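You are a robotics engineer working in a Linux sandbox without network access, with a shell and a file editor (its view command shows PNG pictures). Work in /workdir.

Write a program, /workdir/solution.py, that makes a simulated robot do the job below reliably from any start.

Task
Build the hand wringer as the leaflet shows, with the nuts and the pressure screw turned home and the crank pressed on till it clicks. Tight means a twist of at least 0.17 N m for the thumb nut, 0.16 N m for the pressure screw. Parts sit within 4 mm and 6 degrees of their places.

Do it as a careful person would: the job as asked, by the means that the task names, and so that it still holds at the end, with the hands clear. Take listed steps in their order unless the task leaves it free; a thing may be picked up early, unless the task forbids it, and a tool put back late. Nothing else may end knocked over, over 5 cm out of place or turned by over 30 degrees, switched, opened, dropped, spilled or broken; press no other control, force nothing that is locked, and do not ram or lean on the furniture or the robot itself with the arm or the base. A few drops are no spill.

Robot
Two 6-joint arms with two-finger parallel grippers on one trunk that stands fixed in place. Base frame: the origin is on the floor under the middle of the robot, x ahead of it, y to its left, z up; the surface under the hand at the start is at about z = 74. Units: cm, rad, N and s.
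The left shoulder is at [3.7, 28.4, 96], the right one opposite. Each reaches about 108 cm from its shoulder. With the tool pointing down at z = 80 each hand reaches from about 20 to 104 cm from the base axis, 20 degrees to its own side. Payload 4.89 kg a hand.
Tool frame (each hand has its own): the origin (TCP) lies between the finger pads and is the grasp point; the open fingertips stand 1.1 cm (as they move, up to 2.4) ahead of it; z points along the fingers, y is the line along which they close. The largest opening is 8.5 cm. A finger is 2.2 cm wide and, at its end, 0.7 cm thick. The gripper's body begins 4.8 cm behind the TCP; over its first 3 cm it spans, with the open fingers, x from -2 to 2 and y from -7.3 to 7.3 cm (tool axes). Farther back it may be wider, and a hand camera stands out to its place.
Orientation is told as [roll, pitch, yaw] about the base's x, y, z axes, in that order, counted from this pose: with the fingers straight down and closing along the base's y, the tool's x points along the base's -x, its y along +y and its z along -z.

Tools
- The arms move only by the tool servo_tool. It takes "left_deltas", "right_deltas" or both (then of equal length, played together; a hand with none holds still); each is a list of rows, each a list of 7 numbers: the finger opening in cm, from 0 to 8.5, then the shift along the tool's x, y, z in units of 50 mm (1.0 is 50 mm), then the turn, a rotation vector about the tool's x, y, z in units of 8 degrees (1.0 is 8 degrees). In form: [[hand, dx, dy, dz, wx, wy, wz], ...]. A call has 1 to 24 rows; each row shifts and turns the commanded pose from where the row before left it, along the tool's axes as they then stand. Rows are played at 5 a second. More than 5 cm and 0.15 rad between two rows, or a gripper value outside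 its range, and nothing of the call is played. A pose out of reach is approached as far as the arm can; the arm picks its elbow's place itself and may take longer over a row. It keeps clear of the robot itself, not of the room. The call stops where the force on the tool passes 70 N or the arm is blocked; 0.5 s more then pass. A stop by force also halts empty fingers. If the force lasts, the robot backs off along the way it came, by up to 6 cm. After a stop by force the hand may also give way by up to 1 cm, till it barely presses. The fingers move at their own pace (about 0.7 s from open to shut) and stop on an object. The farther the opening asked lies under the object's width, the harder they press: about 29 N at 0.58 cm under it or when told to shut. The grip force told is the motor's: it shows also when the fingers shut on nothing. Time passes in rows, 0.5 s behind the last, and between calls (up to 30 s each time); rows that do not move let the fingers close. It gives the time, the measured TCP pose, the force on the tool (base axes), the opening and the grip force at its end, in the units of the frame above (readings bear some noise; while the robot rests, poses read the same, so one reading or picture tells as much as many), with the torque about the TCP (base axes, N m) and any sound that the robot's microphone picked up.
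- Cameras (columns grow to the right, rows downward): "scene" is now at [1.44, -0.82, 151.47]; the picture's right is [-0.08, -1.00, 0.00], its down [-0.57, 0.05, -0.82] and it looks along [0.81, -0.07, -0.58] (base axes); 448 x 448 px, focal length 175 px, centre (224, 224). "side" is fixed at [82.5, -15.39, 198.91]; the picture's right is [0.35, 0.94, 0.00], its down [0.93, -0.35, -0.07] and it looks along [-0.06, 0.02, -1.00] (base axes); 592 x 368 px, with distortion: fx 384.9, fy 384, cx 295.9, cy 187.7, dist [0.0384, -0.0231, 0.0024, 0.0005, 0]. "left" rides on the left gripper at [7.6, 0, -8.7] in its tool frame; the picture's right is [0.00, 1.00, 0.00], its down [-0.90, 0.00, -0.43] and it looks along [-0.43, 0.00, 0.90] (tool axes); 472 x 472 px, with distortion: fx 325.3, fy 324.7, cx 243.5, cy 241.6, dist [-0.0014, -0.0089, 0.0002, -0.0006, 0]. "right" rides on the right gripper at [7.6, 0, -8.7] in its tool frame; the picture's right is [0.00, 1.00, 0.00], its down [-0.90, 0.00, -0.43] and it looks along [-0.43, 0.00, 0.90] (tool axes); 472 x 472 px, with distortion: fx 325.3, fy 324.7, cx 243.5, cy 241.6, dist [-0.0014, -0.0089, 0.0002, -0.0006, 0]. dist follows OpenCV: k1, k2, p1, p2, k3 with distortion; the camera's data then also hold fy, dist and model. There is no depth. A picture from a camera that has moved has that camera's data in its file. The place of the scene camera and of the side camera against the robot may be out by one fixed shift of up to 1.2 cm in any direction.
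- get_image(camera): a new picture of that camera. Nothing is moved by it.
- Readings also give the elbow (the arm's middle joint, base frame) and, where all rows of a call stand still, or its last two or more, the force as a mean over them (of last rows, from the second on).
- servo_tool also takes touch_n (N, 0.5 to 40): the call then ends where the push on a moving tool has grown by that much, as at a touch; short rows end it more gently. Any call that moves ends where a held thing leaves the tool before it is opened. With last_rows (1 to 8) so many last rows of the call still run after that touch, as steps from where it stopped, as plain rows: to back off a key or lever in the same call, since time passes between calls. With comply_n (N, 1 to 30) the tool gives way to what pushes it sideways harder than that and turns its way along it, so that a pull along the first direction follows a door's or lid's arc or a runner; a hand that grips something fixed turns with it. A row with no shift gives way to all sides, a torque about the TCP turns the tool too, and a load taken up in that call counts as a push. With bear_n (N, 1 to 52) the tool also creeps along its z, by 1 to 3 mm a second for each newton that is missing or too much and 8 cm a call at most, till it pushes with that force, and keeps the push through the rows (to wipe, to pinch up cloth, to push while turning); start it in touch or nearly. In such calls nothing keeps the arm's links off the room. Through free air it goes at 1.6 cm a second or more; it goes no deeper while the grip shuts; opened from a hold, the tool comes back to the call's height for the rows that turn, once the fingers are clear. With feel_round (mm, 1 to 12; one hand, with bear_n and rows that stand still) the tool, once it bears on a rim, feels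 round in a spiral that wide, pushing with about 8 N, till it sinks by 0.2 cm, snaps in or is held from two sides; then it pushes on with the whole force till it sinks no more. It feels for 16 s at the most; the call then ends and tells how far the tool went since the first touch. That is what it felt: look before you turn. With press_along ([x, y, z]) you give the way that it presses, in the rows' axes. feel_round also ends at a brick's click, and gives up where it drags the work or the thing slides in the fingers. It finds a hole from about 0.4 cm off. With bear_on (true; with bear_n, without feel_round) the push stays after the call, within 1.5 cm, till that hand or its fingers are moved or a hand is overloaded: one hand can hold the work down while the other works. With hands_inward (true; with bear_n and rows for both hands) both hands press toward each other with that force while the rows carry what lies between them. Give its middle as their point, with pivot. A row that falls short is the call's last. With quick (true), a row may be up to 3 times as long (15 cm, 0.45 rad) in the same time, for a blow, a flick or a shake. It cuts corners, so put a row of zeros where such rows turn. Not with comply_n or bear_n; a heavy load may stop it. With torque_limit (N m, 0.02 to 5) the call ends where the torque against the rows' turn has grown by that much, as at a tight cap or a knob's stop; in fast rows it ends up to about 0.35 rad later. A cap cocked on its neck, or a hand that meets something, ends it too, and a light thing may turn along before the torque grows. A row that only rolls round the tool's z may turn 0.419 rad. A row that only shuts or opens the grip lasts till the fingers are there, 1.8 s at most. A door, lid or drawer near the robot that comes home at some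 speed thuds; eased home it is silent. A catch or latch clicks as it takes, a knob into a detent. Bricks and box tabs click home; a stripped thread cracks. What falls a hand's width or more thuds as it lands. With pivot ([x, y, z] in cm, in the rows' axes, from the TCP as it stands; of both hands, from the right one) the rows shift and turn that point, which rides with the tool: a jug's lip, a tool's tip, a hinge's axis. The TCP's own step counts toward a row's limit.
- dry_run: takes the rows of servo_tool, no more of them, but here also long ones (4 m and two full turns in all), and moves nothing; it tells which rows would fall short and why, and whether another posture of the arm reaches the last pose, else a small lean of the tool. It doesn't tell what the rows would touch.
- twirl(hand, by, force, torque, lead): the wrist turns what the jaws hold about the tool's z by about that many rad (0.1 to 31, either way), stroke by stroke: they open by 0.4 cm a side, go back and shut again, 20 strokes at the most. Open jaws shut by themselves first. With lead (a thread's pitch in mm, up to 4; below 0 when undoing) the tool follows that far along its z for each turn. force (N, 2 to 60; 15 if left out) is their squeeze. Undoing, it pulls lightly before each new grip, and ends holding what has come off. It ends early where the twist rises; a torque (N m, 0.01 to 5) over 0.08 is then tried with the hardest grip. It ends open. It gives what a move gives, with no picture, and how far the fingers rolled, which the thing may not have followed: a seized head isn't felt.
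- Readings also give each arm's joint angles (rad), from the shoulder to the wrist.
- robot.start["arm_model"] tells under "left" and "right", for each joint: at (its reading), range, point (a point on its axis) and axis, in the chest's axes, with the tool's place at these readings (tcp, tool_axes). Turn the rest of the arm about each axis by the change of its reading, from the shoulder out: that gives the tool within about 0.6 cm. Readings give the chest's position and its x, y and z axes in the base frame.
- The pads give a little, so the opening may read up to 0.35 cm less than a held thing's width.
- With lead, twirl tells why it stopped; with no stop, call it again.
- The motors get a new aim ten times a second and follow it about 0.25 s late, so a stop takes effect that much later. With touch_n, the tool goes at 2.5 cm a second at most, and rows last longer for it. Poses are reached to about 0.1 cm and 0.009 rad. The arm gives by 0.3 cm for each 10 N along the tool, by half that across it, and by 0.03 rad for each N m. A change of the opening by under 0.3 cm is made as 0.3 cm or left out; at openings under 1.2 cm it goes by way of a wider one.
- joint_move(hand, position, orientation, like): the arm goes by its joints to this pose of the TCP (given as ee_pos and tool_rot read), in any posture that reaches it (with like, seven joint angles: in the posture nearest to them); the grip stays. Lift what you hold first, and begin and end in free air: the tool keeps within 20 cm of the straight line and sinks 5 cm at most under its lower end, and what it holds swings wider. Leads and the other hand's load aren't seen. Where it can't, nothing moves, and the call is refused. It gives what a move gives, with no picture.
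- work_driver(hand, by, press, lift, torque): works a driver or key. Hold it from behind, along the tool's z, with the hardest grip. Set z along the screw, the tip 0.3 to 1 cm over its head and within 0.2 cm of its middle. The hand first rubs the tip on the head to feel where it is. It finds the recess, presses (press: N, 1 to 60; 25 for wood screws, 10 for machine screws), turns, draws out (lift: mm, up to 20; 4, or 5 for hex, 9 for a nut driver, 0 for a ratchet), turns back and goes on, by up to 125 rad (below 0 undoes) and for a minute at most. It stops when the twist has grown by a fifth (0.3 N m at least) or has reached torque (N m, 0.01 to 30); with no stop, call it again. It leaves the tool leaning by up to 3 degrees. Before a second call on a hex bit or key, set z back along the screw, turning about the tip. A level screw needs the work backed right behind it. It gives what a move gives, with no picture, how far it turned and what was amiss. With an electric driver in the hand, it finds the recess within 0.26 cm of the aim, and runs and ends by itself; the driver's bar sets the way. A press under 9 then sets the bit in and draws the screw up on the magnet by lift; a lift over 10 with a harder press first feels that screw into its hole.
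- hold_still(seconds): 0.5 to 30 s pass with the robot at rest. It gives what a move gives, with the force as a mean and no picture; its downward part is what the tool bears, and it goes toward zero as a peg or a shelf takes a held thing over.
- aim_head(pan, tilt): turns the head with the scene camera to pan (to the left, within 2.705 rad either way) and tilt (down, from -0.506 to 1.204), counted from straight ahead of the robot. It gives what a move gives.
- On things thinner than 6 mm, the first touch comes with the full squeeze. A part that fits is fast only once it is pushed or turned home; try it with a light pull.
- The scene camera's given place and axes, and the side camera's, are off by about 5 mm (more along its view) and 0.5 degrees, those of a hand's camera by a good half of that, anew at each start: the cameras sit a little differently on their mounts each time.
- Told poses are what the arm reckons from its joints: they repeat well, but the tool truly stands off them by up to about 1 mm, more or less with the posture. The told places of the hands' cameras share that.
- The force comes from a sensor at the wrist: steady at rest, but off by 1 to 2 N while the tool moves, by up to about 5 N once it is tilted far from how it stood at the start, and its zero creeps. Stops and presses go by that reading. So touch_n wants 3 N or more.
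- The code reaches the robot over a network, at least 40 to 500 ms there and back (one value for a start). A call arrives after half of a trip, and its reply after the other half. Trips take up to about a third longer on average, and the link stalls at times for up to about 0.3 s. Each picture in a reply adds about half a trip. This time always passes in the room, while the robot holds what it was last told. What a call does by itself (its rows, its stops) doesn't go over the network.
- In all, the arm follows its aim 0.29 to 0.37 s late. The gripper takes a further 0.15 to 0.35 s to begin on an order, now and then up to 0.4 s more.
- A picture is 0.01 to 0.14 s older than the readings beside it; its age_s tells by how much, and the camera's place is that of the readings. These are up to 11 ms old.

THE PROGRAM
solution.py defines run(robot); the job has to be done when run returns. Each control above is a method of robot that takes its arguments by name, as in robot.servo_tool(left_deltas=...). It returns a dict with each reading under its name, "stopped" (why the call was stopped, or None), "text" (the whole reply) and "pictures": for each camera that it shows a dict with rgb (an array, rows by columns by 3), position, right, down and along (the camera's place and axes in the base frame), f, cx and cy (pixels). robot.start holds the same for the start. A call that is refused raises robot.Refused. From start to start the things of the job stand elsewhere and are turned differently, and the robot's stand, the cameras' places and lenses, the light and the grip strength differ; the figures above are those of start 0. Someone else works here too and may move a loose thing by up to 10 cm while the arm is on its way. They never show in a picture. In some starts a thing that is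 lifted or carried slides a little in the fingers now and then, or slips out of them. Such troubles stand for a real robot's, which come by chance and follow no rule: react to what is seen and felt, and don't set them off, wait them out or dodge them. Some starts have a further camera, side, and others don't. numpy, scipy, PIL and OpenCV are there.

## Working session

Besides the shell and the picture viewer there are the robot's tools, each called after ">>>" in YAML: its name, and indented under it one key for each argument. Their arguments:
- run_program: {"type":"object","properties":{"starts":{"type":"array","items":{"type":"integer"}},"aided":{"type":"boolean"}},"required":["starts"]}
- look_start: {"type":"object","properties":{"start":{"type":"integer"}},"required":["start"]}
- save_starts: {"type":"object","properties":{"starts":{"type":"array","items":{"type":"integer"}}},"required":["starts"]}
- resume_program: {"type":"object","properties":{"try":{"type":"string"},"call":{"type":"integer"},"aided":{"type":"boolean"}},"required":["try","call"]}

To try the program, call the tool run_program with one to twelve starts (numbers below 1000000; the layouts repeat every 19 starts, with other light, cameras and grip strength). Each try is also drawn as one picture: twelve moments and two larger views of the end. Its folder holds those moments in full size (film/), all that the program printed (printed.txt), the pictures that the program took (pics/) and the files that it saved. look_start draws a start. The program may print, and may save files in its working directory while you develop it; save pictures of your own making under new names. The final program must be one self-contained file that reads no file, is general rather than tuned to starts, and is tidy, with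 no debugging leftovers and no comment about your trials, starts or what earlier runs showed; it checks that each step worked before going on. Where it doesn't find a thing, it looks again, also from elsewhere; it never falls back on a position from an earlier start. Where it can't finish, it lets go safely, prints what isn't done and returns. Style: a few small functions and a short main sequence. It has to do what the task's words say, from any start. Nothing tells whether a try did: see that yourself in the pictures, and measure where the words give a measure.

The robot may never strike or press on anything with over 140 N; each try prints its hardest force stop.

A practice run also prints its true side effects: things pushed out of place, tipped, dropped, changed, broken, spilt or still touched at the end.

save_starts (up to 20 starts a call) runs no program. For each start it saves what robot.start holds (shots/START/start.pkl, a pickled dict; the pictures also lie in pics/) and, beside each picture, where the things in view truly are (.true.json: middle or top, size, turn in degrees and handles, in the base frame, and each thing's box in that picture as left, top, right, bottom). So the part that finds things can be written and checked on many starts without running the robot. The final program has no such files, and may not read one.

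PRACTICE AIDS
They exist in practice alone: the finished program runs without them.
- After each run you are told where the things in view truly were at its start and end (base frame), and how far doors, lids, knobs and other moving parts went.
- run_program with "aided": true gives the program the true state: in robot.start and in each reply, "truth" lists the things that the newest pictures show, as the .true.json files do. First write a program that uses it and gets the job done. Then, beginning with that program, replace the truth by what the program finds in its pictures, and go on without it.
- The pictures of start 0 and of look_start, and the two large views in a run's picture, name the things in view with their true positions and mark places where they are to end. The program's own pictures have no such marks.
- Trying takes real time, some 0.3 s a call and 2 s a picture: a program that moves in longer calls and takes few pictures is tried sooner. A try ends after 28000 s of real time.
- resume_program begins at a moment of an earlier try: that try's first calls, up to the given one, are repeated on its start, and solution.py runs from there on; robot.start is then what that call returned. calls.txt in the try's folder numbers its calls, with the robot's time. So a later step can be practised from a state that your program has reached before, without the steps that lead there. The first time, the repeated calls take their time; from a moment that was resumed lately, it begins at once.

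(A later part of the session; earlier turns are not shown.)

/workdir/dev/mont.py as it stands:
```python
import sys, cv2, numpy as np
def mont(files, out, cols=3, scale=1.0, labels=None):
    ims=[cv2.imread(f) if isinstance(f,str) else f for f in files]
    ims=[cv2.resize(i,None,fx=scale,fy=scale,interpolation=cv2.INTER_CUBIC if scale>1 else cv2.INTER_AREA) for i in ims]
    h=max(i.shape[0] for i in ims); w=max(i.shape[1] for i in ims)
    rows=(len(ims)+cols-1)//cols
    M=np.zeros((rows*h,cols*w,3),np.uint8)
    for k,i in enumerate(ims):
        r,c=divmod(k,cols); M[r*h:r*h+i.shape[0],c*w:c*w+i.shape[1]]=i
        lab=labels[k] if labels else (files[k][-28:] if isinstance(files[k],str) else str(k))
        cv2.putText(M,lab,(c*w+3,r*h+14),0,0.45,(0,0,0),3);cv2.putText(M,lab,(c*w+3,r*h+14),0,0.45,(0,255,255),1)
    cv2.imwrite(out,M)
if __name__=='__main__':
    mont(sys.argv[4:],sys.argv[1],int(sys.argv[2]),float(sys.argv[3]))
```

```bash
cd /workdir && cat src/c_vision.py src/d_arms.py src/f_handling.py dev/lib.py dev/lg.sh
```

```text
# ---------------------------------------------------------------- pictures and edge fitting

def camera_pose(picture):
    T = shift(*picture["position"])
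    T[:3, :3] = Rotation.from_matrix(np.array([picture[k] for k in ("right", "down", "along")]).T).as_matrix()
    return T


class View:
    """A picture, the pose of its camera, and the shapes of the hand that took it."""

    def __init__(self, picture, camera, blockers=()):
        self.rgb = picture["rgb"].astype(np.float32)
        smooth = cv2.GaussianBlur(self.rgb, (0, 0), 0.6)
        self.slopes = [cv2.Scharr(smooth, -1, *d) / 32 for d in ((1, 0), (0, 1))]
        self.focal = np.array([picture["f"], picture.get("fy", picture["f"])])
        self.middle = np.array([picture["cx"], picture["cy"]])
        self.dist = np.array(picture.get("dist", np.zeros(5)), float)
        self.pose, self.blockers = camera, list(blockers)

    def project(self, points):
        k1, k2, p1, p2, k3 = self.dist
        points = apply(inv(self.pose), points)
        depth = np.maximum(points[..., 2], 1e-3)
        x, y = np.clip(points[..., 0] / depth, -2, 2), np.clip(points[..., 1] / depth, -2, 2)
        r = x * x + y * y
        u = x * k + 2 * p1 * x * y + p2 * (r + 2 * x * x)
        v = y * k + 2 * p2 * x * y + p1 * (r + 2 * y * y)
        return np.stack([u, v], -1) * self.focal + self.middle

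    def holds(self, uv, border=4):
        return np.all((uv > border) & (uv < np.array(self.rgb.shape[1::-1]) - 1 - border), axis=-1)

    def clear(self, points, others=()):
        """Which points are in the picture and hidden neither by the hand nor by the others."""
        free = self.holds(self.project(points))
        for things, slack in ((self.blockers, -0.05), (others, 0.04)):
            for shape, T in things:
                back = inv(T)
                free[free] = ~shape.hides(apply(back, self.pose[:3, 3]), apply(back, points[free]), slack)
        return free

    def edges(self, shape, T, others=()):
        """The indices of the shape's edge points that show in this picture."""
        front = shape.facing(apply(inv(T), self.pose[:3, 3]))
        return front[self.clear(apply(T, shape.points[front]), [(shape, T), *others])]

    def profiles(self, uv, normals, steps):
        """At steps along each normal: the colour slope across the edge, and how clear an edge that is (0 to 1)."""
        places = (uv[:, None] + steps[:, None] * normals[:, None]).astype(np.float32)
        gx, gy = (cv2.remap(g, places, None, cv2.INTER_CUBIC) for g in self.slopes)
        nx, ny = normals[:, 0, None, None], normals[:, 1, None, None]
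        across = np.linalg.norm(gx * nx + gy * ny, axis=2)
        clearness = np.clip(across - np.linalg.norm(gy * nx - gx * ny, axis=2) - 1.2, 0, None)
        return across, clearness / (clearness + 6)


class Outline:
    """The edges of a shape as one picture should show them."""

    def __init__(self, view, shape, T, seen):
        self.view, self.points = view, apply(T, shape.points[seen])
        self.uv = view.project(self.points)
        run = (view.project(self.points + 0.01 * shape.along[seen] @ T[:3, :3].T) - self.uv) / 0.01
        self.normals = unit(run[:, ::-1] * (1, -1))
        self.weights = np.minimum(np.linalg.norm(run, axis=1) * shape.length[seen], 6) / 6

    def levers(self, axes):
        """How far each edge moves in the picture per shift and turn of the shape in these axes."""
        moves = [(self.view.project(self.points + 0.01 * a) - self.uv) / 0.01 for a in axes[:3, :3].T]
        slide = np.stack([np.sum(m * self.normals, 1) for m in moves], 1)
        return np.hstack([slide, np.cross(apply(inv(axes), self.points), slide)])

    def ridges(self, reach):
        """Steps along the normals, the clearness of the edges that peak there, and their exact offsets."""
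        steps = np.arange(-reach - 0.5, reach + 0.6, 0.5)
        across, clearness = self.view.profiles(self.uv, self.normals, steps)
        left, mid, right = across[:, :-2], across[:, 1:-1], across[:, 2:]
        fine = np.clip(0.25 * (right - left) / np.maximum(2 * mid - left - right, 1e-6), -0.25, 0.25)
        return clearness[:, 1:-1] * ((mid >= left) & (mid > right)), steps[1:-1] + fine

    def nearest(self, reach):
        """For each point the offset of the likeliest true edge, and that edge's clearness."""
        clearness, offsets = self.ridges(reach)
        best = np.arange(len(offsets)), np.argmax(clearness * np.exp(-0.5 * (offsets / reach) ** 2), axis=1)
        return offsets[best], clearness[best]


SAMPLES = np.random.default_rng(0).normal(size=(3000, 6))


def rough_steps(outlines, axes, spread, count):
    """The few shifts and turns within the spread that lay the outlines best onto edges."""
    levers = np.vstack([o.levers(axes) for o in outlines])
    weights = np.concatenate([o.weights for o in outlines])
    swing = np.sqrt(np.average(np.square(levers) @ np.square(spread), weights=weights))
    reach = int(np.clip(3 * swing, 4, 40))
    ridges = np.vstack([o.ridges(reach)[0] for o in outlines]).astype(np.float32)
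    some = slice(None, None, 1 + len(weights) // 400)
    levers, weights, ridges = levers[some], weights[some] / weights[some].sum(), ridges[some]

    def merits(steps, blur):
        soft = cv2.GaussianBlur(cv2.dilate(ridges, np.ones((1, 1 + 2 * int(blur)))), (0, 1), blur, sigmaY=0.01)
        at = np.clip(np.round(2 * (steps @ levers.T + reach)).astype(int), 0, soft.shape[1] - 1)
        return soft[np.arange(len(soft)), at] @ weights * np.exp(-0.01 * np.sum(np.square(steps / spread), 1))

    steps = 1.2 * SAMPLES * spread
    steps = steps[np.argsort(-merits(steps, max(2.0, 0.4 * swing)))[:4 * count]]
    for scale in 0.3, 0.15, 0.07:
        tries = steps[:, None] + scale * SAMPLES[:150] * spread
        found = merits(tries.reshape(-1, 6), max(1.5, scale * swing)).reshape(len(steps), -1)
        steps = tries[np.arange(len(steps)), found.argmax(1)]
    chosen = []
    for step in steps[np.argsort(-found.max(1))]:
        if all(np.sqrt(np.square(levers @ (step - other)) @ weights) > 1.2 for other in chosen):
            chosen.append(step)
    return chosen[:count]


class Fit:
    """Moves a shape till its edges lie on those in the pictures.

    `sights` are (view, shape) pairs, `T` is where the shape should be, and `spread` tells how far it may be
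    from there, as a shift and a turn in `axes`. Gives `pose`, `score` (0 to 1) and `evidence` (edge length).
    """

    def __init__(self, sights, T, axes, spread, others=(), tries=3):
        self.start, self.axes, self.spread, self.others = T, axes, np.maximum(spread, 1e-5), others
        self.pose, self.score, self.evidence, self.step = T, 0.0, 0.0, np.zeros(6)
        self.sights = self.in_sight(sights, T)
        if not self.sights:
            return
        steps = rough_steps(self.outlines(self.step), axes, self.spread, tries)
        self.step = max((self.refine(step, (2.5, 2, 1.5)) for step in steps), key=self.merit)
        self.sights = self.in_sight(sights, self.moved(self.step))
        if self.sights:
            self.step = self.refine(self.step, (2, 1.5, 1.5))
            self.pose = self.moved(self.step)
            self.score, self.evidence = agreement(self.outlines(self.step))

    def in_sight(self, sights, T):
        seen = [(view, shape, view.edges(shape, T, self.others)) for view, shape in sights]
        return [(view, shape, edges) for view, shape, edges in seen if np.count_nonzero(shape.length[edges]) >= 12]

    def moved(self, step):
        return self.axes @ pose(step[:3], step[3:]) @ inv(self.axes) @ self.start

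    def outlines(self, step):
        return [Outline(view, shape, self.moved(step), seen) for view, shape, seen in self.sights]

    def merit(self, step):
        return agreement(self.outlines(step))[0] * np.exp(-0.01 * np.sum(np.square(step / self.spread)))

    def refine(self, step, reaches):
        for reach in reaches:
            matrix, pull = np.diag(self.spread ** -2), -step / self.spread ** 2
            for outline in self.outlines(step):
                offsets, clearness = outline.nearest(reach)
                weights = 3 * outline.weights * clearness / (1 + (offsets / (0.4 * reach)) ** 2) ** 2
                levers = outline.levers(self.axes)
                matrix, pull = matrix + levers.T * weights @ levers, pull + levers.T @ (weights * offsets)
            step = step + np.linalg.solve(matrix, pull)
        return step


def agreement(outlines):
    """The share of the outlines that lies on clear edges, and their length."""
    hits = [o.weights @ (c * np.exp(-0.5 * (d / 0.7) ** 2)) for o in outlines for d, c in [o.nearest(1.5)]]
    length = sum(o.weights.sum() for o in outlines)
    return sum(hits) / max(length, 1e-6), length


# ---------------------------------------------------------------- the arms

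DOWN = spin(Y, PI)
FULL_STRETCH, FULL_ROLL = 80.3, 2.95


class Trouble(Exception):
    """A step didn't go as it should."""


def raised(T, height):
    return shift(z=height) @ T


def between(A, B, share):
    T = A @ pose(turn=share * turn_of(inv(A) @ B))
    T[:3, 3] += share * (B[:3, 3] - A[:3, 3])
    return T


def line(A, B, step=3.5, swing=0.13):
    """The poses on the straight way from A to B, without A."""
    length, angle = gap(A, B)
    count = int(max(1, np.ceil(length / step), np.ceil(angle / swing)))
    return [between(A, B, k / count) for k in range(1, count + 1)]


class Posture:
    """How an arm stands when its tool is at a pose: `stretch` (shoulder to wrist), `roll` and `joints`."""

    def __init__(self, side, T):
        self.base, wrist = np.array([6.0, 42.0 * side, 96.0]), apply(T, -24.2 * Z)
        out = wrist - self.base
        self.radius = np.hypot(*out[:2])
        self.pan = np.arctan2(out[1], out[0]) + side * np.arcsin(min(1.0, 13.4 / self.radius))
        across = np.array([-np.sin(self.pan), np.cos(self.pan), 0])
        axis = unit(np.cross(T[:3, 2], across))
        inner = wrist - 10 * axis
        outer = inner + 13.4 * side * across
        self.stretch = np.linalg.norm(outer - self.base)
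        self.roll = np.arctan2(T[:3, 1] @ axis, -T[:3, 0] @ axis)
        bend = np.arccos(np.clip((39.2 ** 2 + self.stretch ** 2 - 42.5 ** 2) / (78.4 * self.stretch), -1, 1))
        forearm = apply(spin(across, bend), unit(self.base - outer))
        self.joints = np.array([wrist, (wrist + inner) / 2, inner, (inner + outer) / 2, outer,
                                *(outer + k * forearm for k in (8, 16, 24))])
        self.sound = (self.stretch < FULL_STRETCH and self.radius > 28 and abs(self.roll) < FULL_ROLL
                      and abs(T[:3, 2] @ across) < 0.9)


class Hand:
    """One arm with its gripper and camera. `aim` is the pose last commanded."""

    def __init__(self, bench, name):
        self.bench, self.robot, self.name, self.side = bench, bench.robot, name, 1 if name == "left" else -1
        self.reply, self.opening, self.held, self.hold = self.robot.start, 8.5, None, None
        self.aim = self.pose
        self.told_mount = inv(self.pose) @ camera_pose(self.reply["pictures"][name])
        self.mount = self.told_mount

    def reading(self, what):
        return np.array(self.reply[f"{self.name}_{what}"])

    @property
    def pose(self):
        T = shift(*self.reading("ee_pos"))
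        T[:3, :3] = Rotation.from_euler("xyz", self.reading("tool_rot")).as_matrix()
        return T @ DOWN

    def rows(self, poses, openings):
        moves = [inv(A) @ B for A, B in zip([self.aim, *poses], poses)]
        return [[float(v) for v in (opening, *move[:3, 3] / 5, *np.degrees(turn_of(move)) / 8)]
                for move, opening in zip(moves, openings)]

    def play(self, poses, opening=None, **options):
        """Sends the tool through the poses. Gives the reason if it was stopped on the way."""
        openings = np.broadcast_to(self.opening if opening is None else opening, len(poses))
        for k in range(0, len(poses), 24):
            rows = self.rows(poses[k:k + 24], openings[k:k + 24])
            self.reply = self.robot.servo_tool(**{self.name + "_deltas": rows}, **options)
            self.aim, self.opening = poses[k + len(rows) - 1], rows[-1][0]
            if self.reply["stopped"] or "bear_n" in options:
                self.aim = self.pose
            log(self, len(rows), options)  # dev
            if self.reply["stopped"]:
                return self.reply["stopped"]
        return None

    def rest(self):
        """Lets the arm settle in free air, and takes up any offset between the aim and the tool."""
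        self.reply = self.robot.hold_still(seconds=0.5)
        self.aim = self.pose

    def move(self, goal, step=3.5, **options):
        return self.play(line(self.aim, goal, step), **options)

    def grip(self, opening):
        """Sets the fingers and gives the opening that they reach."""
        self.play([self.aim] * 3, float(np.clip(opening, 0, 8.5)))
        return float(self.reading("opening"))

    def look(self):
        """Takes a picture. The view also carries the pose of the tool at that moment."""
        self.rest()
        picture = self.robot.get_image(camera=self.name)["pictures"][self.name]
        tool = camera_pose(picture) @ inv(self.told_mount)
        view = View(picture, tool @ self.mount, [(hand_shape(round(float(self.reading("opening")), 1), False), tool)])
        view.tool, view.opening = tool, float(self.reading("opening"))
        log_view(self, view)  # dev
        return view

    def calibrate(self):
        """Finds how the camera truly sits on the hand, from the finger pads at three openings."""
        sights = []
        for opening in 2.5, 5.5, 8.5:
            self.grip(opening)
            view = self.look()
            view.pose, view.blockers = self.mount, []
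            sights.append((view, pads_shape(view.opening)))
        fit = Fit(sights, np.eye(4), self.mount, [0.25, 0.25, 0.4, 0.005, 0.005, 0.005], tries=5)
        note("calibrate", self.name, fit.step.round(4), round(fit.score, 2))  # dev
        if fit.score > 0.55:
            self.mount = inv(fit.pose) @ self.mount
        return fit.score > 0.55

    def room(self, T, opening, load, obstacles, within=3.0):
        """The clearance of the arm, the hand and its load at a pose; below zero where the arm can't go."""
        posture = Posture(self.side, T)
        if not posture.sound:
            return -9.0
        body = [(hand_shape(round(opening, 1)), T)] + [(shape, T @ hold) for shape, hold in load]
        for shape, place in obstacles:
            within = shape.distance(apply(inv(place), posture.joints), within + 6) - 6
        return min(clearance(body, obstacles, within), posture.joints[:, 2].min() - 6 - self.bench.table)

    def within_reach(self, T):
        """The pose, drawn toward the shoulder as far as the arm needs."""
        for _ in range(30):
            posture = Posture(self.side, T)
            if posture.stretch < FULL_STRETCH - 0.5:
                break
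            T = shift(*unit((posture.base - T[:3, 3]) * (1, 1, 0))) @ T
        return T

    def sweep(self, A, B, step):
        """Like a line, but the wrist rolls the way round that its joint allows."""
        first, last = Posture(self.side, A).roll, Posture(self.side, B).roll
        level_a, level_b = A @ spin(Z, -first), B @ spin(Z, -last)
        length, angle = gap(level_a, level_b)
        count = int(max(1, np.ceil(length / step), np.ceil((angle + abs(last - first)) / 0.135)))
        return [between(level_a, level_b, s) @ spin(Z, first + s * (last - first))
                for s in np.arange(1, count + 1) / count]

    def route(self, goal, opening):
        """A clear way to the goal that stays as low as it can, or None."""
        load = [(self.held.shape, self.hold)] if self.held else []
        obstacles = self.bench.obstacles(self.held)
        width = float(self.reading("opening")) if self.held else opening
        ends = [(T, self.room(T, width, load, obstacles)) for T in (self.aim, goal)]

        def clear(T, margin):
            need = min([margin] + [room - 0.25 + 0.08 * margin * gap(T, end)[0] for end, room in ends])
            return self.room(T, width, load, obstacles) > max(need, -0.5)

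        heights = [0.0, *np.arange(max(self.aim[2, 3], goal[2, 3]), self.bench.table + 50, 4)]
        for (margin, step), height in itertools.product(((2.0, 3.5), (0.5, 1.2)), heights):
            stops = [self.within_reach(raised(T, height - T[2, 3])) if height > T[2, 3] else T for T in (self.aim, goal)]
            legs = [self.sweep(A, B, step) for A, B in zip([self.aim, *stops], [*stops, goal]) if sum(gap(A, B)) > 1e-4]
            if all(clear(T, margin) for leg in legs for T in leg):
                return [T for leg in legs for T in leg + leg[-1:]] or [goal]
        return None

    def travel(self, goal, opening=None):
        """Goes to a pose in free air, round all that is known to stand in the way."""
        opening = self.opening if opening is None else opening
        way = self.route(goal, opening)
        if way is None:
            raise Trouble(f"the {self.name} hand finds no clear way")
        stopped = self.play(way, opening)
        if stopped or gap(self.pose, goal)[0] > 1.0:
            self.aim = self.pose
            raise Trouble(f"the {self.name} hand was held up on its way ({stopped})")


# ---------------------------------------------------------------- picking up and putting down

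class Thing:
    """A part on the bench. Once it is fitted, `seat` is its pose in the frame's axes."""

    def __init__(self, kind, T):
        self.kind, self.shape, self.pose, self.seat = kind, kind.shape, T, None


class Bench:
    """What is known of the table and the things on it."""

    def __init__(self, robot):
        self.robot, self.table, self.things, self.fixtures, self.frame = robot, 74.0, [], [], None
        self.hands = [Hand(self, "left"), Hand(self, "right")]

    def place_of(self, thing):
        return thing.pose if thing.seat is None else self.frame.pose @ thing.seat

    def obstacles(self, *but):
        return self.fixtures + [(t.shape, self.place_of(t)) for t in self.things if t not in but]


class Grip:
    """One way to hold a part: `tool` is the pose of the tool in the part's axes."""

    def __init__(self, hand, spec, flip, lean):
        x, y, z, yaw, self.width = spec
        height = z + 0.8 * np.cos(lean) + 1.1 * abs(np.sin(lean))
        self.hand, self.lean, self.wide = hand, lean, min(8.5, self.width + 1.4)
        self.tool = (pose((x, y, height), (yaw + flip) * Z) @ spin(Y, lean) @ DOWN
                     @ shift(z=0.8 - fingertip(self.width)))


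LEANS = (0, 0.2, -0.2, 0.4, -0.4, 0.6, -0.6, 0.8)


def strain(hand, T):
    """How awkward a pose is for the arm."""
    posture = Posture(hand.side, T)
    if not posture.sound:
        return np.inf
    return max(0, posture.stretch - 74) / 6 + max(0, abs(posture.roll) - 1.7) + 0.05 * abs(posture.roll)


def can_pass(hand, poses, opening, obstacles, need):
    return all(hand.room(T, opening, [], obstacles, need + 0.1) > need
               and apply(T, hand_shape(round(opening, 1)).corners)[:, 2].min() > hand.bench.table for T in poses)


def plan_carry(bench, thing, goals, entry):
    """The handiest grip that takes the thing up where it lies and down `entry` cm to one of the goals."""
    options = []
    for hand, (rank, spec), flip, lean in itertools.product(bench.hands, enumerate(thing.kind.grips), (0, PI), LEANS):
        grip = Grip(hand, spec, flip, lean)
        take = thing.pose @ grip.tool
        cost = 2 * abs(lean) + 0.1 * np.hypot(*spec[:2]) + strain(hand, take) + strain(hand, raised(take, 6))
        for goal in goals if cost < np.inf else ():
            put = goal @ grip.tool
            options.append((cost + strain(hand, put) + strain(hand, raised(put, entry)), grip, goal))
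    options = sorted((o for o in options if o[0] < np.inf), key=lambda o: o[0])
    around, others = bench.obstacles(), bench.obstacles(thing)

    @functools.lru_cache(maxsize=None)
    def takes(grip, need):
        take = thing.pose @ grip.tool
        return can_pass(grip.hand, [take, raised(take, 2), raised(take, 5)], grip.wide, around, need)

    for need in 0.3, 0.05:
        for _, grip, goal in options:
            put = goal @ grip.tool
            if takes(grip, need) and can_pass(grip.hand, [raised(put, h) for h in np.linspace(0, entry, 5)],
                                              grip.width + 0.6, others, need):
                return grip, goal
    return None


ON_TABLE = np.array([0.3, 0.3, 0.03, 0.002, 0.002, 0.06])
IN_HAND = np.array([0.2, 0.04, 0.2, 0.01, 0.04, 0.015])


def sight(bench, thing, view, spread):
    """Fits a thing that should be near its last known pose."""
    T = bench.place_of(thing)
    spread = np.array(spread) * np.r_[[1] * 5, min(1, 4 / thing.shape.radius)]
    fit = Fit([(view, thing.shape)], T, shift(*T[:3, 3]), spread, bench.obstacles(thing))
    note("sight", thing.kind.name, fit.step.round(3), round(fit.score, 2), round(fit.evidence), fmt(fit.pose))  # dev
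    show(thing.kind.name, view, [(thing.shape, fit.pose)], others=view.blockers)  # dev
    return fit


def sight_held(hand, view):
    """Finds how the held thing now sits between the fingers."""
    pads = view.tool @ shift(z=fingertip(view.opening) - 0.8)
    fit = Fit([(view, hand.held.shape)], view.tool @ hand.hold, pads, IN_HAND)
    note("held", hand.held.kind.name, fit.step.round(3), round(fit.score, 2), round(fit.evidence))  # dev
    show("held", view, [(hand.held.shape, fit.pose)])  # dev
    if fit.score > 0.3:
        hand.hold = inv(view.tool) @ fit.pose
    hand.held.pose = view.tool @ hand.hold
    return fit


def pick(bench, thing, grip):
    hand = grip.hand
    hand.travel(hand.within_reach(raised(thing.pose @ grip.tool, 5 + 0.5 * thing.shape.radius)), 8.5)
    thing.pose = sight(bench, thing, hand.look(), ON_TABLE).pose
    take = thing.pose @ grip.tool
    hand.play(line(hand.aim, raised(take, 3), 2), grip.wide)
    if hand.move(take, 0.5, touch_n=6):
        raise Trouble(f"the fingers touched something on the way to the {thing.kind.name}")
    opening = hand.grip(grip.width - 1.0)
    if abs(opening - grip.width + 0.15) > 0.45:
        raise Trouble(f"the fingers missed the {thing.kind.name}")
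    hand.held, hand.hold = thing, inv(hand.pose) @ thing.pose
    hand.move(raised(hand.aim, 4), 1.0)


def let_go(hand, rise, extra=0.7):
    thing, hand.held = hand.held, None
    thing.pose = hand.pose @ hand.hold
    hand.grip(hand.reading("opening") + extra)
    hand.move(raised(hand.aim, rise), 1.5)


def hover(bench, hand, seat, height):
    """Holds the part over its seat and looks at both. Gives the tool's pose with the part in the seat."""
    hand.travel(raised(bench.frame.pose @ seat @ inv(hand.hold), height))
    view = hand.look()
    sight_held(hand, view)
    frame = sight(bench, bench.frame, view, [0.12, 0.12, 0.08, 0.002, 0.002, 0.015])
    return frame.pose @ seat @ inv(hand.hold)
"loads src/*.py into this namespace + dev helpers"
import glob,json,sys,pickle,time,os
sys.path.insert(0,'/workdir/dev')
for _f in sorted(glob.glob('/workdir/src/*.py')): exec(compile(open(_f).read(),_f,'exec'))
from mont import mont
def load(path):
    path=path.replace('.png','')
    d=json.load(open(path+'.json')); d['rgb']=cv2.imread(path+'.png')[:,:,::-1].copy(); return d
def told(p):
    T=shift(*p['position']);T[:3,:3]=Rotation.from_matrix(np.array([p[k] for k in ('right','down','along')]).T).as_matrix();return T
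def draw(view,items,s=4,pad=14,others=(),size=600,crop=True):
    "items: [(shape,T)]"
    uvs=[view.project(apply(T,sh.points[[k for k in view.edges(sh,T,others) if sh.length[k]>0]])).reshape(-1,2) for sh,T in items]
    uv=np.vstack(uvs) if uvs else np.zeros((0,2))
    H,W=view.rgb.shape[:2]
    lo,hi=(np.maximum(uv.min(0)-pad,0).astype(int),np.minimum(uv.max(0)+pad,(W-1,H-1)).astype(int)) if crop and len(uv) else (np.zeros(2,int),np.array((W,H)))
    s=min(s,size/max(hi-lo))
    im=cv2.resize(view.rgb[lo[1]:hi[1],lo[0]:hi[0],::-1].astype(np.uint8),None,fx=s,fy=s,interpolation=cv2.INTER_CUBIC)
    for uv,c in zip(uvs,[(255,0,255),(255,255,0),(0,0,255),(0,255,0),(255,0,0)]*9):
        for p in (uv-lo+.5)*s-.5: cv2.circle(im,tuple(np.round(p*8).astype(int)),5,c,-1,cv2.LINE_AA,3)
    return cv2.rotate(im,cv2.ROTATE_180)
def at(x,y,z,deg): return pose((x,y,z),(0,0,np.radians(deg)))
def fmt(T): return '%s %s'%(T[:3,3].round(2),np.degrees(Rotation.from_matrix(T[:3,:3]).as_euler('xyz')).round(1))
LOG=None
def note(*a):
    global LOG
    if LOG is None: LOG=open('log.txt' if 'runs' in os.getcwd() else os.devnull,'a')
    print(*a,file=LOG,flush=True)
def log(hand,n,options):
    r=hand.reply;e=hand.pose[:3,3]-hand.aim[:3,3]
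    note('  %6.1f %s %d rows %s at %s err %s F %s T %s open %.2f/%.2f grip %.0f %s %s'%(r['time_s'],hand.name[0],n,options or '',hand.pose[:3,3].round(2),e.round(2),hand.reading('wrist_force'),hand.reading('torque'),hand.reading('opening'),hand.opening,hand.reading('grasp_force'),(r['stopped'] or '')[:75],
       {k:v for k,v in r.items() if k not in ('text','pictures','truth','stopped','time_s','arm_model') and not k.startswith(('left_','right_','chest','head','left j','right j'))} or ''))
VIEWS=[0]
def log_view(hand,view):
    VIEWS[0]+=1;view.number=VIEWS[0]
    os.makedirs('views',exist_ok=True)
    pickle.dump(dict(rgb=view.rgb.astype(np.uint8),f=view.focal[0],fy=view.focal[1],cx=view.middle[0],cy=view.middle[1],dist=view.dist,pose=view.pose,tool=view.tool,opening=view.opening,hand=hand.name,mount=hand.mount),open('views/%03d.pk'%view.number,'wb'))
    note('  view',view.number,hand.name,'tool-vs-reading',(inv(hand.pose)@view.tool)[:3,3].round(3),turn_of(inv(hand.pose)@view.tool).round(4))
def load_view(path):
    d=pickle.load(open(path,'rb'));v=View(d,d['pose'],[(hand_shape(round(d['opening'],1),False),d['tool'])]);v.tool,v.opening,v.hand,v.number=d['tool'],d['opening'],d['hand'],int(path[-6:-3]);return v
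def show(name,view,items,**kw):
    os.makedirs('over',exist_ok=True);cv2.imwrite('over/%03d_%s.jpg'%(view.number,name),draw(view,items,**kw))
#!/bin/bash
# lg.sh run from-pattern nth lines : compact log
awk -v p="$2" -v n="$3" '$0~p{c++} c>=n' /workdir/runs/$1_*/log.txt | grep -v "  view" | sed 's/ rows//; s/err \[[^]]*\]//; s/{.touch_n.: /t/; s/  */ /g; s/stopped in row/STOP/; s/(right hand): //; s/(left hand): //; s/the force on the tool changed.*/touch/' | cut -c1-${5:-150} | head -${4:-60}
```

>>> resume_program:
  try: "runs/009_start1"
  call: 128
  aided: true

```text
start 1: the program ran to its end; ended at 380 s after 70 calls; force stops 0; side effects: wr upper is still touched; picture: runs/010_start1/film.png
truly, at the start (base frame, cm): wringer frame middle [68.6, 2.4, 84.9], turned -88.0 degrees; drip pan middle [48.8, -28.8, 74.9], turned 6.0 degrees; bronze bearing middle [46.5, 15.3, 74.9], turned -83.0 degrees; bronze bearing middle [43.5, -18.8, 74.9], turned -106.0 degrees; middle bearing middle [50.5, -10.5, 75.9], turned -165.0 degrees; middle bearing middle [49.5, 9.3, 75.9], turned -81.0 degrees; top bearing middle [42.2, 4.1, 75.1], turned -89.0 degrees; top bearing middle [43.4, -11.9, 75.1], turned -109.0 degrees; drive roller middle [59.1, 22.0, 76.7], turned 90.0 degrees; top roller middle [57.8, 29.0, 76.7], turned -90.0 degrees; leaf spring middle [59.7, 54.5, 75.6], turned 139.0 degrees; thrust cup middle [83.4, -35.8, 74.7], turned 169.0 degrees; top bridge middle [57.2, 38.8, 75.0], turned 1.0 degrees; feed board middle [56.9, -36.7, 74.5], turned -1.0 degrees; feed board middle [64.4, -49.0, 74.5], turned 4.0 degrees; thumb nut middle [39.7, 14.5, 74.7], turned -106.0 degrees
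truly, at the end (base frame, cm): wringer frame middle [68.6, 2.4, 84.9], turned -88.0 degrees; drip pan middle [68.7, 2.4, 76.5], turned 92.0 degrees; bronze bearing middle [68.3, 13.6, 81.9], turned -88.0 degrees; bronze bearing middle [69.0, -8.8, 81.9], turned -88.0 degrees; middle bearing middle [69.0, -9.2, 94.0], turned 92.0 degrees; middle bearing middle [68.3, 13.7, 93.0], turned -88.0 degrees; top bearing middle [42.2, 4.1, 75.1], turned -89.0 degrees; top bearing middle [43.4, -11.9, 75.1], turned -109.0 degrees; drive roller middle [68.5, 1.1, 82.8], turned 2.0 degrees; top roller middle [68.6, 2.5, 95.6], turned -121.0 degrees; leaf spring middle [59.7, 54.5, 75.6], turned 139.0 degrees; thrust cup middle [83.4, -35.8, 74.7], turned 169.0 degrees; top bridge middle [57.2, 38.8, 75.0], turned 1.0 degrees; feed board middle [56.9, -36.7, 74.5], turned -1.0 degrees; feed board middle [64.4, -49.0, 74.5], turned 4.0 degrees; thumb nut middle [39.7, 14.5, 74.7], turned -106.0 degrees
saved 4 301.3
saved 5 352.1
Traceback (most recent call last):
  File "solution.py", line 13, in run
    assert press(hand,T,limit=14)<1
           ^^^^^^^^^^^^^^^^^^^^^^^^
AssertionError
```

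```bash
cd /workdir && dev/lg.sh 010 "=====" 1 120 170
```

```text
===== middle bearing
plan right 0 [0. 0. 4.38] [180. 0. 90.]
 253.3 l 19 at [ 41.91 58.05 109.91] F [ 0. -0.3 0.5] T [0.03 0. 0.02] open 8.52/8.50 grip 0 
 257.6 r 17 at [ 50.17 -10.6 85.01] F [ 0.3 -0.3 0.4] T [0.05 0.03 0.02] open 8.48/8.50 grip 0 
sight middle bearing [ 0.074 0.026 0.006 0. -0. -0.003] 0.55 127 [ 50.42 -10.46 74.01] [ -0. 0. -164.8]
 261.2 r 2 at [ 50.45 -10.53 81.32] F [-0.1 -0.1 0.6] T [ 0.03 -0.01 0.03] open 4.35/4.32 grip 0 
 263.3 r 6 t6} at [ 50.45 -10.47 78.31] F [0.1 0. 0.3] T [0.01 0.03 0.02] open 4.35/4.32 grip 0 
 265.1 r 3 at [ 50.45 -10.47 78.32] F [0.2 0. 0.8] T [0.02 0.01 0.03] open 2.92/1.92 grip 31 
 266.7 r 4 at [ 50.43 -10.46 82.4 ] F [ 0.2 0. -0.3] T [0. 0.04 0. ] open 2.92/1.92 grip 31 
 272.5 r 24 at [ 68.83 -8.82 101.75] F [0.3 0. 0.2] T [0.02 0.05 0.03] open 2.92/1.92 grip 31 
 273.8 r 2 at [68.82 -8.82 99.8 ] F [ 0. -0.1 0.2] T [0.01 0. 0.02] open 2.92/1.92 grip 31 
held middle bearing [ 0.027 -0.033 -0.058 -0.003 0.009 -0.003] 0.57 166
sight frame [-0.064 -0.069 -0.13 -0.003 0.003 -0.001] 0.5 380 [68.49 2.33 73.87] [ -0.2 -0.2 -88.4]
 276.9 r 2 at [68.86 -8.74 98.06] F [ 0.3 -0.2 -0.1] T [0.05 0.04 0.03] open 2.92/1.92 grip 31 
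 279.0 r 6 t4} at [68.84 -8.79 96.83] F [0.4 0. 0.9] T [-0.01 0.03 0.04] open 2.92/1.92 grip 31 STOP 6 touch
stop True at [-0.03 -0. 0.97]
 280.9 r 8 t14} at [68.84 -8.79 96.83] F [0.5 0. 0.1] T [ 0.09 -0.1 0.02] open 2.92/1.92 grip 31 STOP 6 touch
 282.1 r 1 at [68.84 -8.78 96.83] F [ 0.3 -0.3 0.4] T [0.1 0.05 0.01] open 2.92/1.92 grip 31 
 284.1 r 3 at [68.84 -8.78 96.83] F [ 0.3 -0.1 0.2] T [0.04 0.05 0.04] open 3.64/3.62 grip 0 
 285.5 r 3 at [ 68.87 -8.78 101.04] F [ 0.4 -0.3 0. ] T [0.06 0.07 0. ] open 3.64/3.62 grip 0 
 opt left 0 -0.87 inf False [-9.0, -9.0, -9.0, -9.0, -9.0, -9.0, -9.0, -9.0]
 opt left 0 0.87 1.77 False [np.float64(-0.7), np.float64(0.25), np.float64(0.25), np.float64(0.32), np.float64(0.75), np.float64(1.16), np.float64(1.4), np.float64(2.1)]
 opt left 3.141592653589793 -0.87 1.12 False [np.float64(-0.7), np.float64(0.25), np.float64(0.25), np.float64(0.32), np.float64(0.75), np.float64(1.16), np.float64(1.4),
 opt left 3.141592653589793 0.87 inf False [-9.0, -9.0, -9.0, -9.0, -9.0, -9.0, -9.0, -9.0]
 opt right 0 -0.87 0.17 True [np.float64(0.25), np.float64(0.25), np.float64(0.25), np.float64(0.32), np.float64(0.75), np.float64(1.16), np.float64(1.4), np.float64(2.1)
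 opt right 0 0.87 0.62 True [np.float64(0.25), np.float64(0.25), np.float64(0.25), np.float64(0.32), np.float64(0.75), np.float64(1.16), np.float64(1.4), np.float64(2.1)]
 opt right 3.141592653589793 -0.87 1.97 True [np.float64(0.08), np.float64(0.25), np.float64(0.25), np.float64(0.32), np.float64(0.75), np.float64(1.16), np.float64(1.4),
 opt right 3.141592653589793 0.87 0.15 True [np.float64(0.25), np.float64(0.25), np.float64(0.25), np.float64(0.32), np.float64(0.75), np.float64(1.16), np.float64(1.4), 
 290.0 r 17 at [ 69.02 -11.7 100. ] F [-2.6 -0.1 1.4] T [-0.19 -0.27 -0.2 ] open 0.00/0.00 grip 26 
sight frame [-0.283 0.038 -0.095 0.002 0.005 0. ] 0.52 431 [68.27 2.44 73.91] [ -0.3 0.1 -88.3]
sight middle bearing [-0.119 -0.028 -0.136 0.001 -0.002 -0.001] 0.7 46 [68.76 -8.82 92.54] [-0.1 -0.1 91.7]
 293.3 r 3 at [ 68.74 -11.61 97.87] F [-2.2 -0.1 1.8] T [-0.21 -0.23 -0.15] open 0.00/0.00 grip 26 
 295.9 r 24 t40} at [ 68.98 -12.5 96.55] F [-3.4 -2.5 1.8] T [-0.2 -0.24 -0.19] open 0.00/0.00 grip 22 STOP 9 touch
 press short 9.64 force 0.0
 296.9 r 1 at [ 68.98 -12.49 96.55] F [-3.6 -3.2 2. ] T [-0.2 -0.25 -0.2 ] open 0.00/0.00 grip 22 
 298.2 r 2 at [ 68.97 -12.38 98.5 ] F [-2. 0.1 1.2] T [-0.16 -0.21 -0.16] open 0.00/0.00 grip 27 
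sight middle bearing [0. 0. 0. 0. 0. 0.] 0.0 0 [68.88 -8.8 82.7 ] [ 0. 0. 91.7]
 301.3 r 1 t8} at [ 68.73 -11.64 99.91] F [-1.9 0.1 0.9] T [-0.15 -0.22 -0.15] open 0.00/0.00 grip 26 
=== saved 4 time 301.3
===== middle bearing
plan left 0 [-0. -0. 4.38] [-180. 0. -90.]
 307.1 r 24 at [ 42.01 -58.03 110.05] F [-0.2 0.5 0.4] T [-0.05 -0.02 0.03] open 0.00/0.00 grip 26 
 311.5 l 18 at [49.28 9.43 84.92] F [-0.5 0.1 0.3] T [-0.03 -0.05 0.03] open 8.52/8.50 grip 0 
sight middle bearing [-0.017 -0.017 0.027 -0. -0. 0.002] 0.54 131 [49.47 9.34 74.03] [ 0. -0. -81.1]
 315.1 l 2 at [49.52 9.33 81.43] F [-0.2 0.3 0.4] T [-0.02 -0.04 0. ] open 4.32/4.32 grip 0 
 317.1 l 6 t6} at [49.5 9.32 78.41] F [-0.7 -0.2 -0.4] T [ 0.02 -0.12 0.02] open 4.32/4.32 grip 0 
 319.0 l 3 at [49.5 9.32 78.43] F [-0.8 0.1 0.6] T [ 0. -0.1 0.01] open 2.92/1.92 grip 30 
 320.6 l 4 at [49.47 9.34 82.39] F [-0.8 0.3 -0.9] T [-0.04 -0.11 0. ] open 2.92/1.92 grip 30 
 325.1 l 18 at [68.24 13.56 99.89] F [-0.9 0.9 -0.6] T [-0.13 -0.11 0. ] open 2.92/1.92 grip 30 
held middle bearing [ 0.052 -0.032 -0.066 -0.001 0.002 0.005] 0.52 174
sight frame [ 0.029 -0.038 0.009 -0.001 0.002 -0.001] 0.46 409 [68.58 2.36 74.01] [ -0.1 -0.1 -88.4]
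 328.1 l 2 at [68.4 13.59 98.23] F [-0.5 -0.6 -0.2] T [ 0.09 -0.08 0. ] open 2.92/1.92 grip 30 
 330.4 l 6 t4} at [68.33 13.55 96.98] F [ 0.5 -0.3 0.2] T [ 0.06 0.01 -0.03] open 2.92/1.92 grip 30 STOP 6 touch
stop True at [-0.04 -0.04 0.94]
 332.2 l 8 t14} at [68.34 13.57 96.97] F [ 0.9 -0.2 0. ] T [0. 0. 0.06] open 2.92/1.92 grip 30 STOP 5 touch
 333.2 l 1 at [68.34 13.57 96.97] F [0.1 0. 0.1] T [0. 0.01 0. ] open 2.92/1.92 grip 30 
 334.9 l 3 at [68.34 13.57 96.97] F [ 0.2 0.1 -0.2] T [-0.02 0.02 0.01] open 3.64/3.62 grip 0 
 336.4 l 3 at [ 68.4 13.59 101.13] F [-0.5 -0.4 -1.8] T [ 0.06 -0.08 -0.01] open 3.64/3.62 grip 0 
 opt left 0 -0.87 0.17 True [np.float64(0.25), np.float64(0.25), np.float64(0.25), np.float64(0.31), np.float64(0.75), np.float64(1.15), np.float64(1.4), np.float64(2.1)]
 opt left 0 0.87 0.19 True [np.float64(0.25), np.float64(0.25), np.float64(0.25), np.float64(0.31), np.float64(0.75), np.float64(1.15), np.float64(1.4), np.float64(2.1)]
 opt left 3.141592653589793 -0.87 1.56 True [np.float64(0.11), np.float64(0.25), np.float64(0.25), np.float64(0.31), np.float64(0.75), np.float64(1.15), np.float64(1.4), 
 opt left 3.141592653589793 0.87 0.15 True [np.float64(0.25), np.float64(0.25), np.float64(0.25), np.float64(0.31), np.float64(0.75), np.float64(1.15), np.float64(1.4), n
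 opt right 0 -0.87 inf False [-9.0, -9.0, -9.0, -9.0, -9.0, -9.0, -9.0, -9.0]
 opt right 0 0.87 1.78 False [np.float64(-0.73), np.float64(0.25), np.float64(0.25), np.float64(0.31), np.float64(0.75), np.float64(1.15), np.float64(1.4), np.float64(2.1
 opt right 3.141592653589793 -0.87 1.12 False [np.float64(-0.73), np.float64(0.25), np.float64(0.25), np.float64(0.31), np.float64(0.75), np.float64(1.15), np.float64(1.4
 opt right 3.141592653589793 0.87 inf False [-9.0, -9.0, -9.0, -9.0, -9.0, -9.0, -9.0, -9.0]
 340.7 l 17 at [68.16 16.51 99.96] F [0.1 0.5 0.2] T [ 0.02 0.03 -0.02] open 0.00/0.00 grip 26 
sight frame [ 0.113 -0.074 -0.011 0.001 0.001 -0. ] 0.47 429 [68.66 2.33 73.99] [ -0. 0.1 -88.3]
sight middle bearing [ 0.095 -0.001 0.066 -0.001 0.004 0.003] 0.68 50 [68.31 13.59 92.7 ] [ -0.2 -0. -88.1]
 343.9 l 2 at [68.29 16.33 98. ] F [0.2 1.6 0.5] T [-0.06 0.05 -0.06] open 0.00/0.00 grip 26 
 346.6 l 24 t40} at [68.43 16.85 96.36] F [0.1 1.4 0.1] T [-0.07 0.04 -0.04] open 0.00/0.00 grip 26 STOP 10 touch
 press short 9.32 force -0.4
 347.6 l 1 at [68.46 16.84 96.45] F [0.2 1.2 0.3] T [-0.02 0.05 -0.03] open 0.00/0.00 grip 26 
 348.9 l 2 at [68.44 16.85 98.42] F [-0.2 1. -0.1] T [-0.06 0. 0.01] open 0.00/0.00 grip 26 
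sight middle bearing [0. 0. 0. 0. 0. 0.] 0.0 0 [68.22 13.6 82.7 ] [ 0. 0. -88.3]
 352.1 l 1 t8} at [ 68.21 16.37 100.04] F [0.2 1.1 0. ] T [-0.06 0.01 -0.03] open 0.00/0.00 grip 26 
=== saved 5 time 352.1
===== top roller
plan left 0 [-0. 0. 1.19] [180. 0. 180.]
 356.9 l 19 at [57.8 29.07 89.5 ] F [-1.1 -0.1 0.2] T [ 0.02 -0.18 0. ] open 8.48/8.50 grip 0 
sight top roller [-0.015 -0.03 0.02 0. 0. 0. ] 0.61 158 [57.79 29.03 76.69] [0. 0. 0.]
 360.5 l 5 at [57.76 29.03 80.91] F [-0.3 0.3 0.2] T [-0.04 -0.04 0.01] open 5.20/5.20 grip 0 
 362.5 l 6 t6} at [57.77 29.05 77.89] F [-0.3 0.6 -0.4] T [-0.07 -0.04 0. ] open 5.20/5.20 grip 0 
 364.4 l 3 at [57.77 29.04 77.9 ] F [-1. 0.8 0.4] T [-0.1 -0.07 0. ] open 3.76/2.80 grip 29 
 366.0 l 4 at [57.77 29.04 81.89] F [-0.8 0.1 -4.7] T [-0.02 -0.1 -0.01] open 3.76/2.80 grip 29 
 371.7 l 24 at [68.45 2.35 99.75] F [-0.7 0.4 -4.2] T [-0.07 -0.08 0.01] open 3.76/2.80 grip 29 
held top roller [-0.028 0.016 -0.044 0.001 0.001 0.001] 0.51 155
sight frame [ 0.01 0.064 -0.028 0.001 0.002 -0.001] 0.43 298 [68.56 2.46 73.97] [ -0.1 0.1 -88.4]
 374.8 l 2 at [68.58 2.59 98.12] F [-1.1 0.3 -4.3] T [-0.04 -0.15 0.01] open 3.76/2.80 grip 30 
 376.7 l 24 t4} at [68.62 2.54 97.29] F [-1. 0.5 -4.9] T [-0.07 -0.14 0. ] open 3.76/2.80 grip 29 STOP 5 touch
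stop True at [0.04 0.04 9.65]
 378.4 l 24 t14} at [68.62 2.53 96.81] F [-1. 0.3 -1.3] T [-0.22 -0.12 -0.02] open 3.76/2.80 grip 29 STOP 5 touch
 press short 9.17 force 3.6
 379.4 l 1 at [68.63 2.52 96.83] F [-0.9 -0.2 -2.1] T [-0.11 -0.11 -0.01] open 3.76/2.80 grip 30 
```

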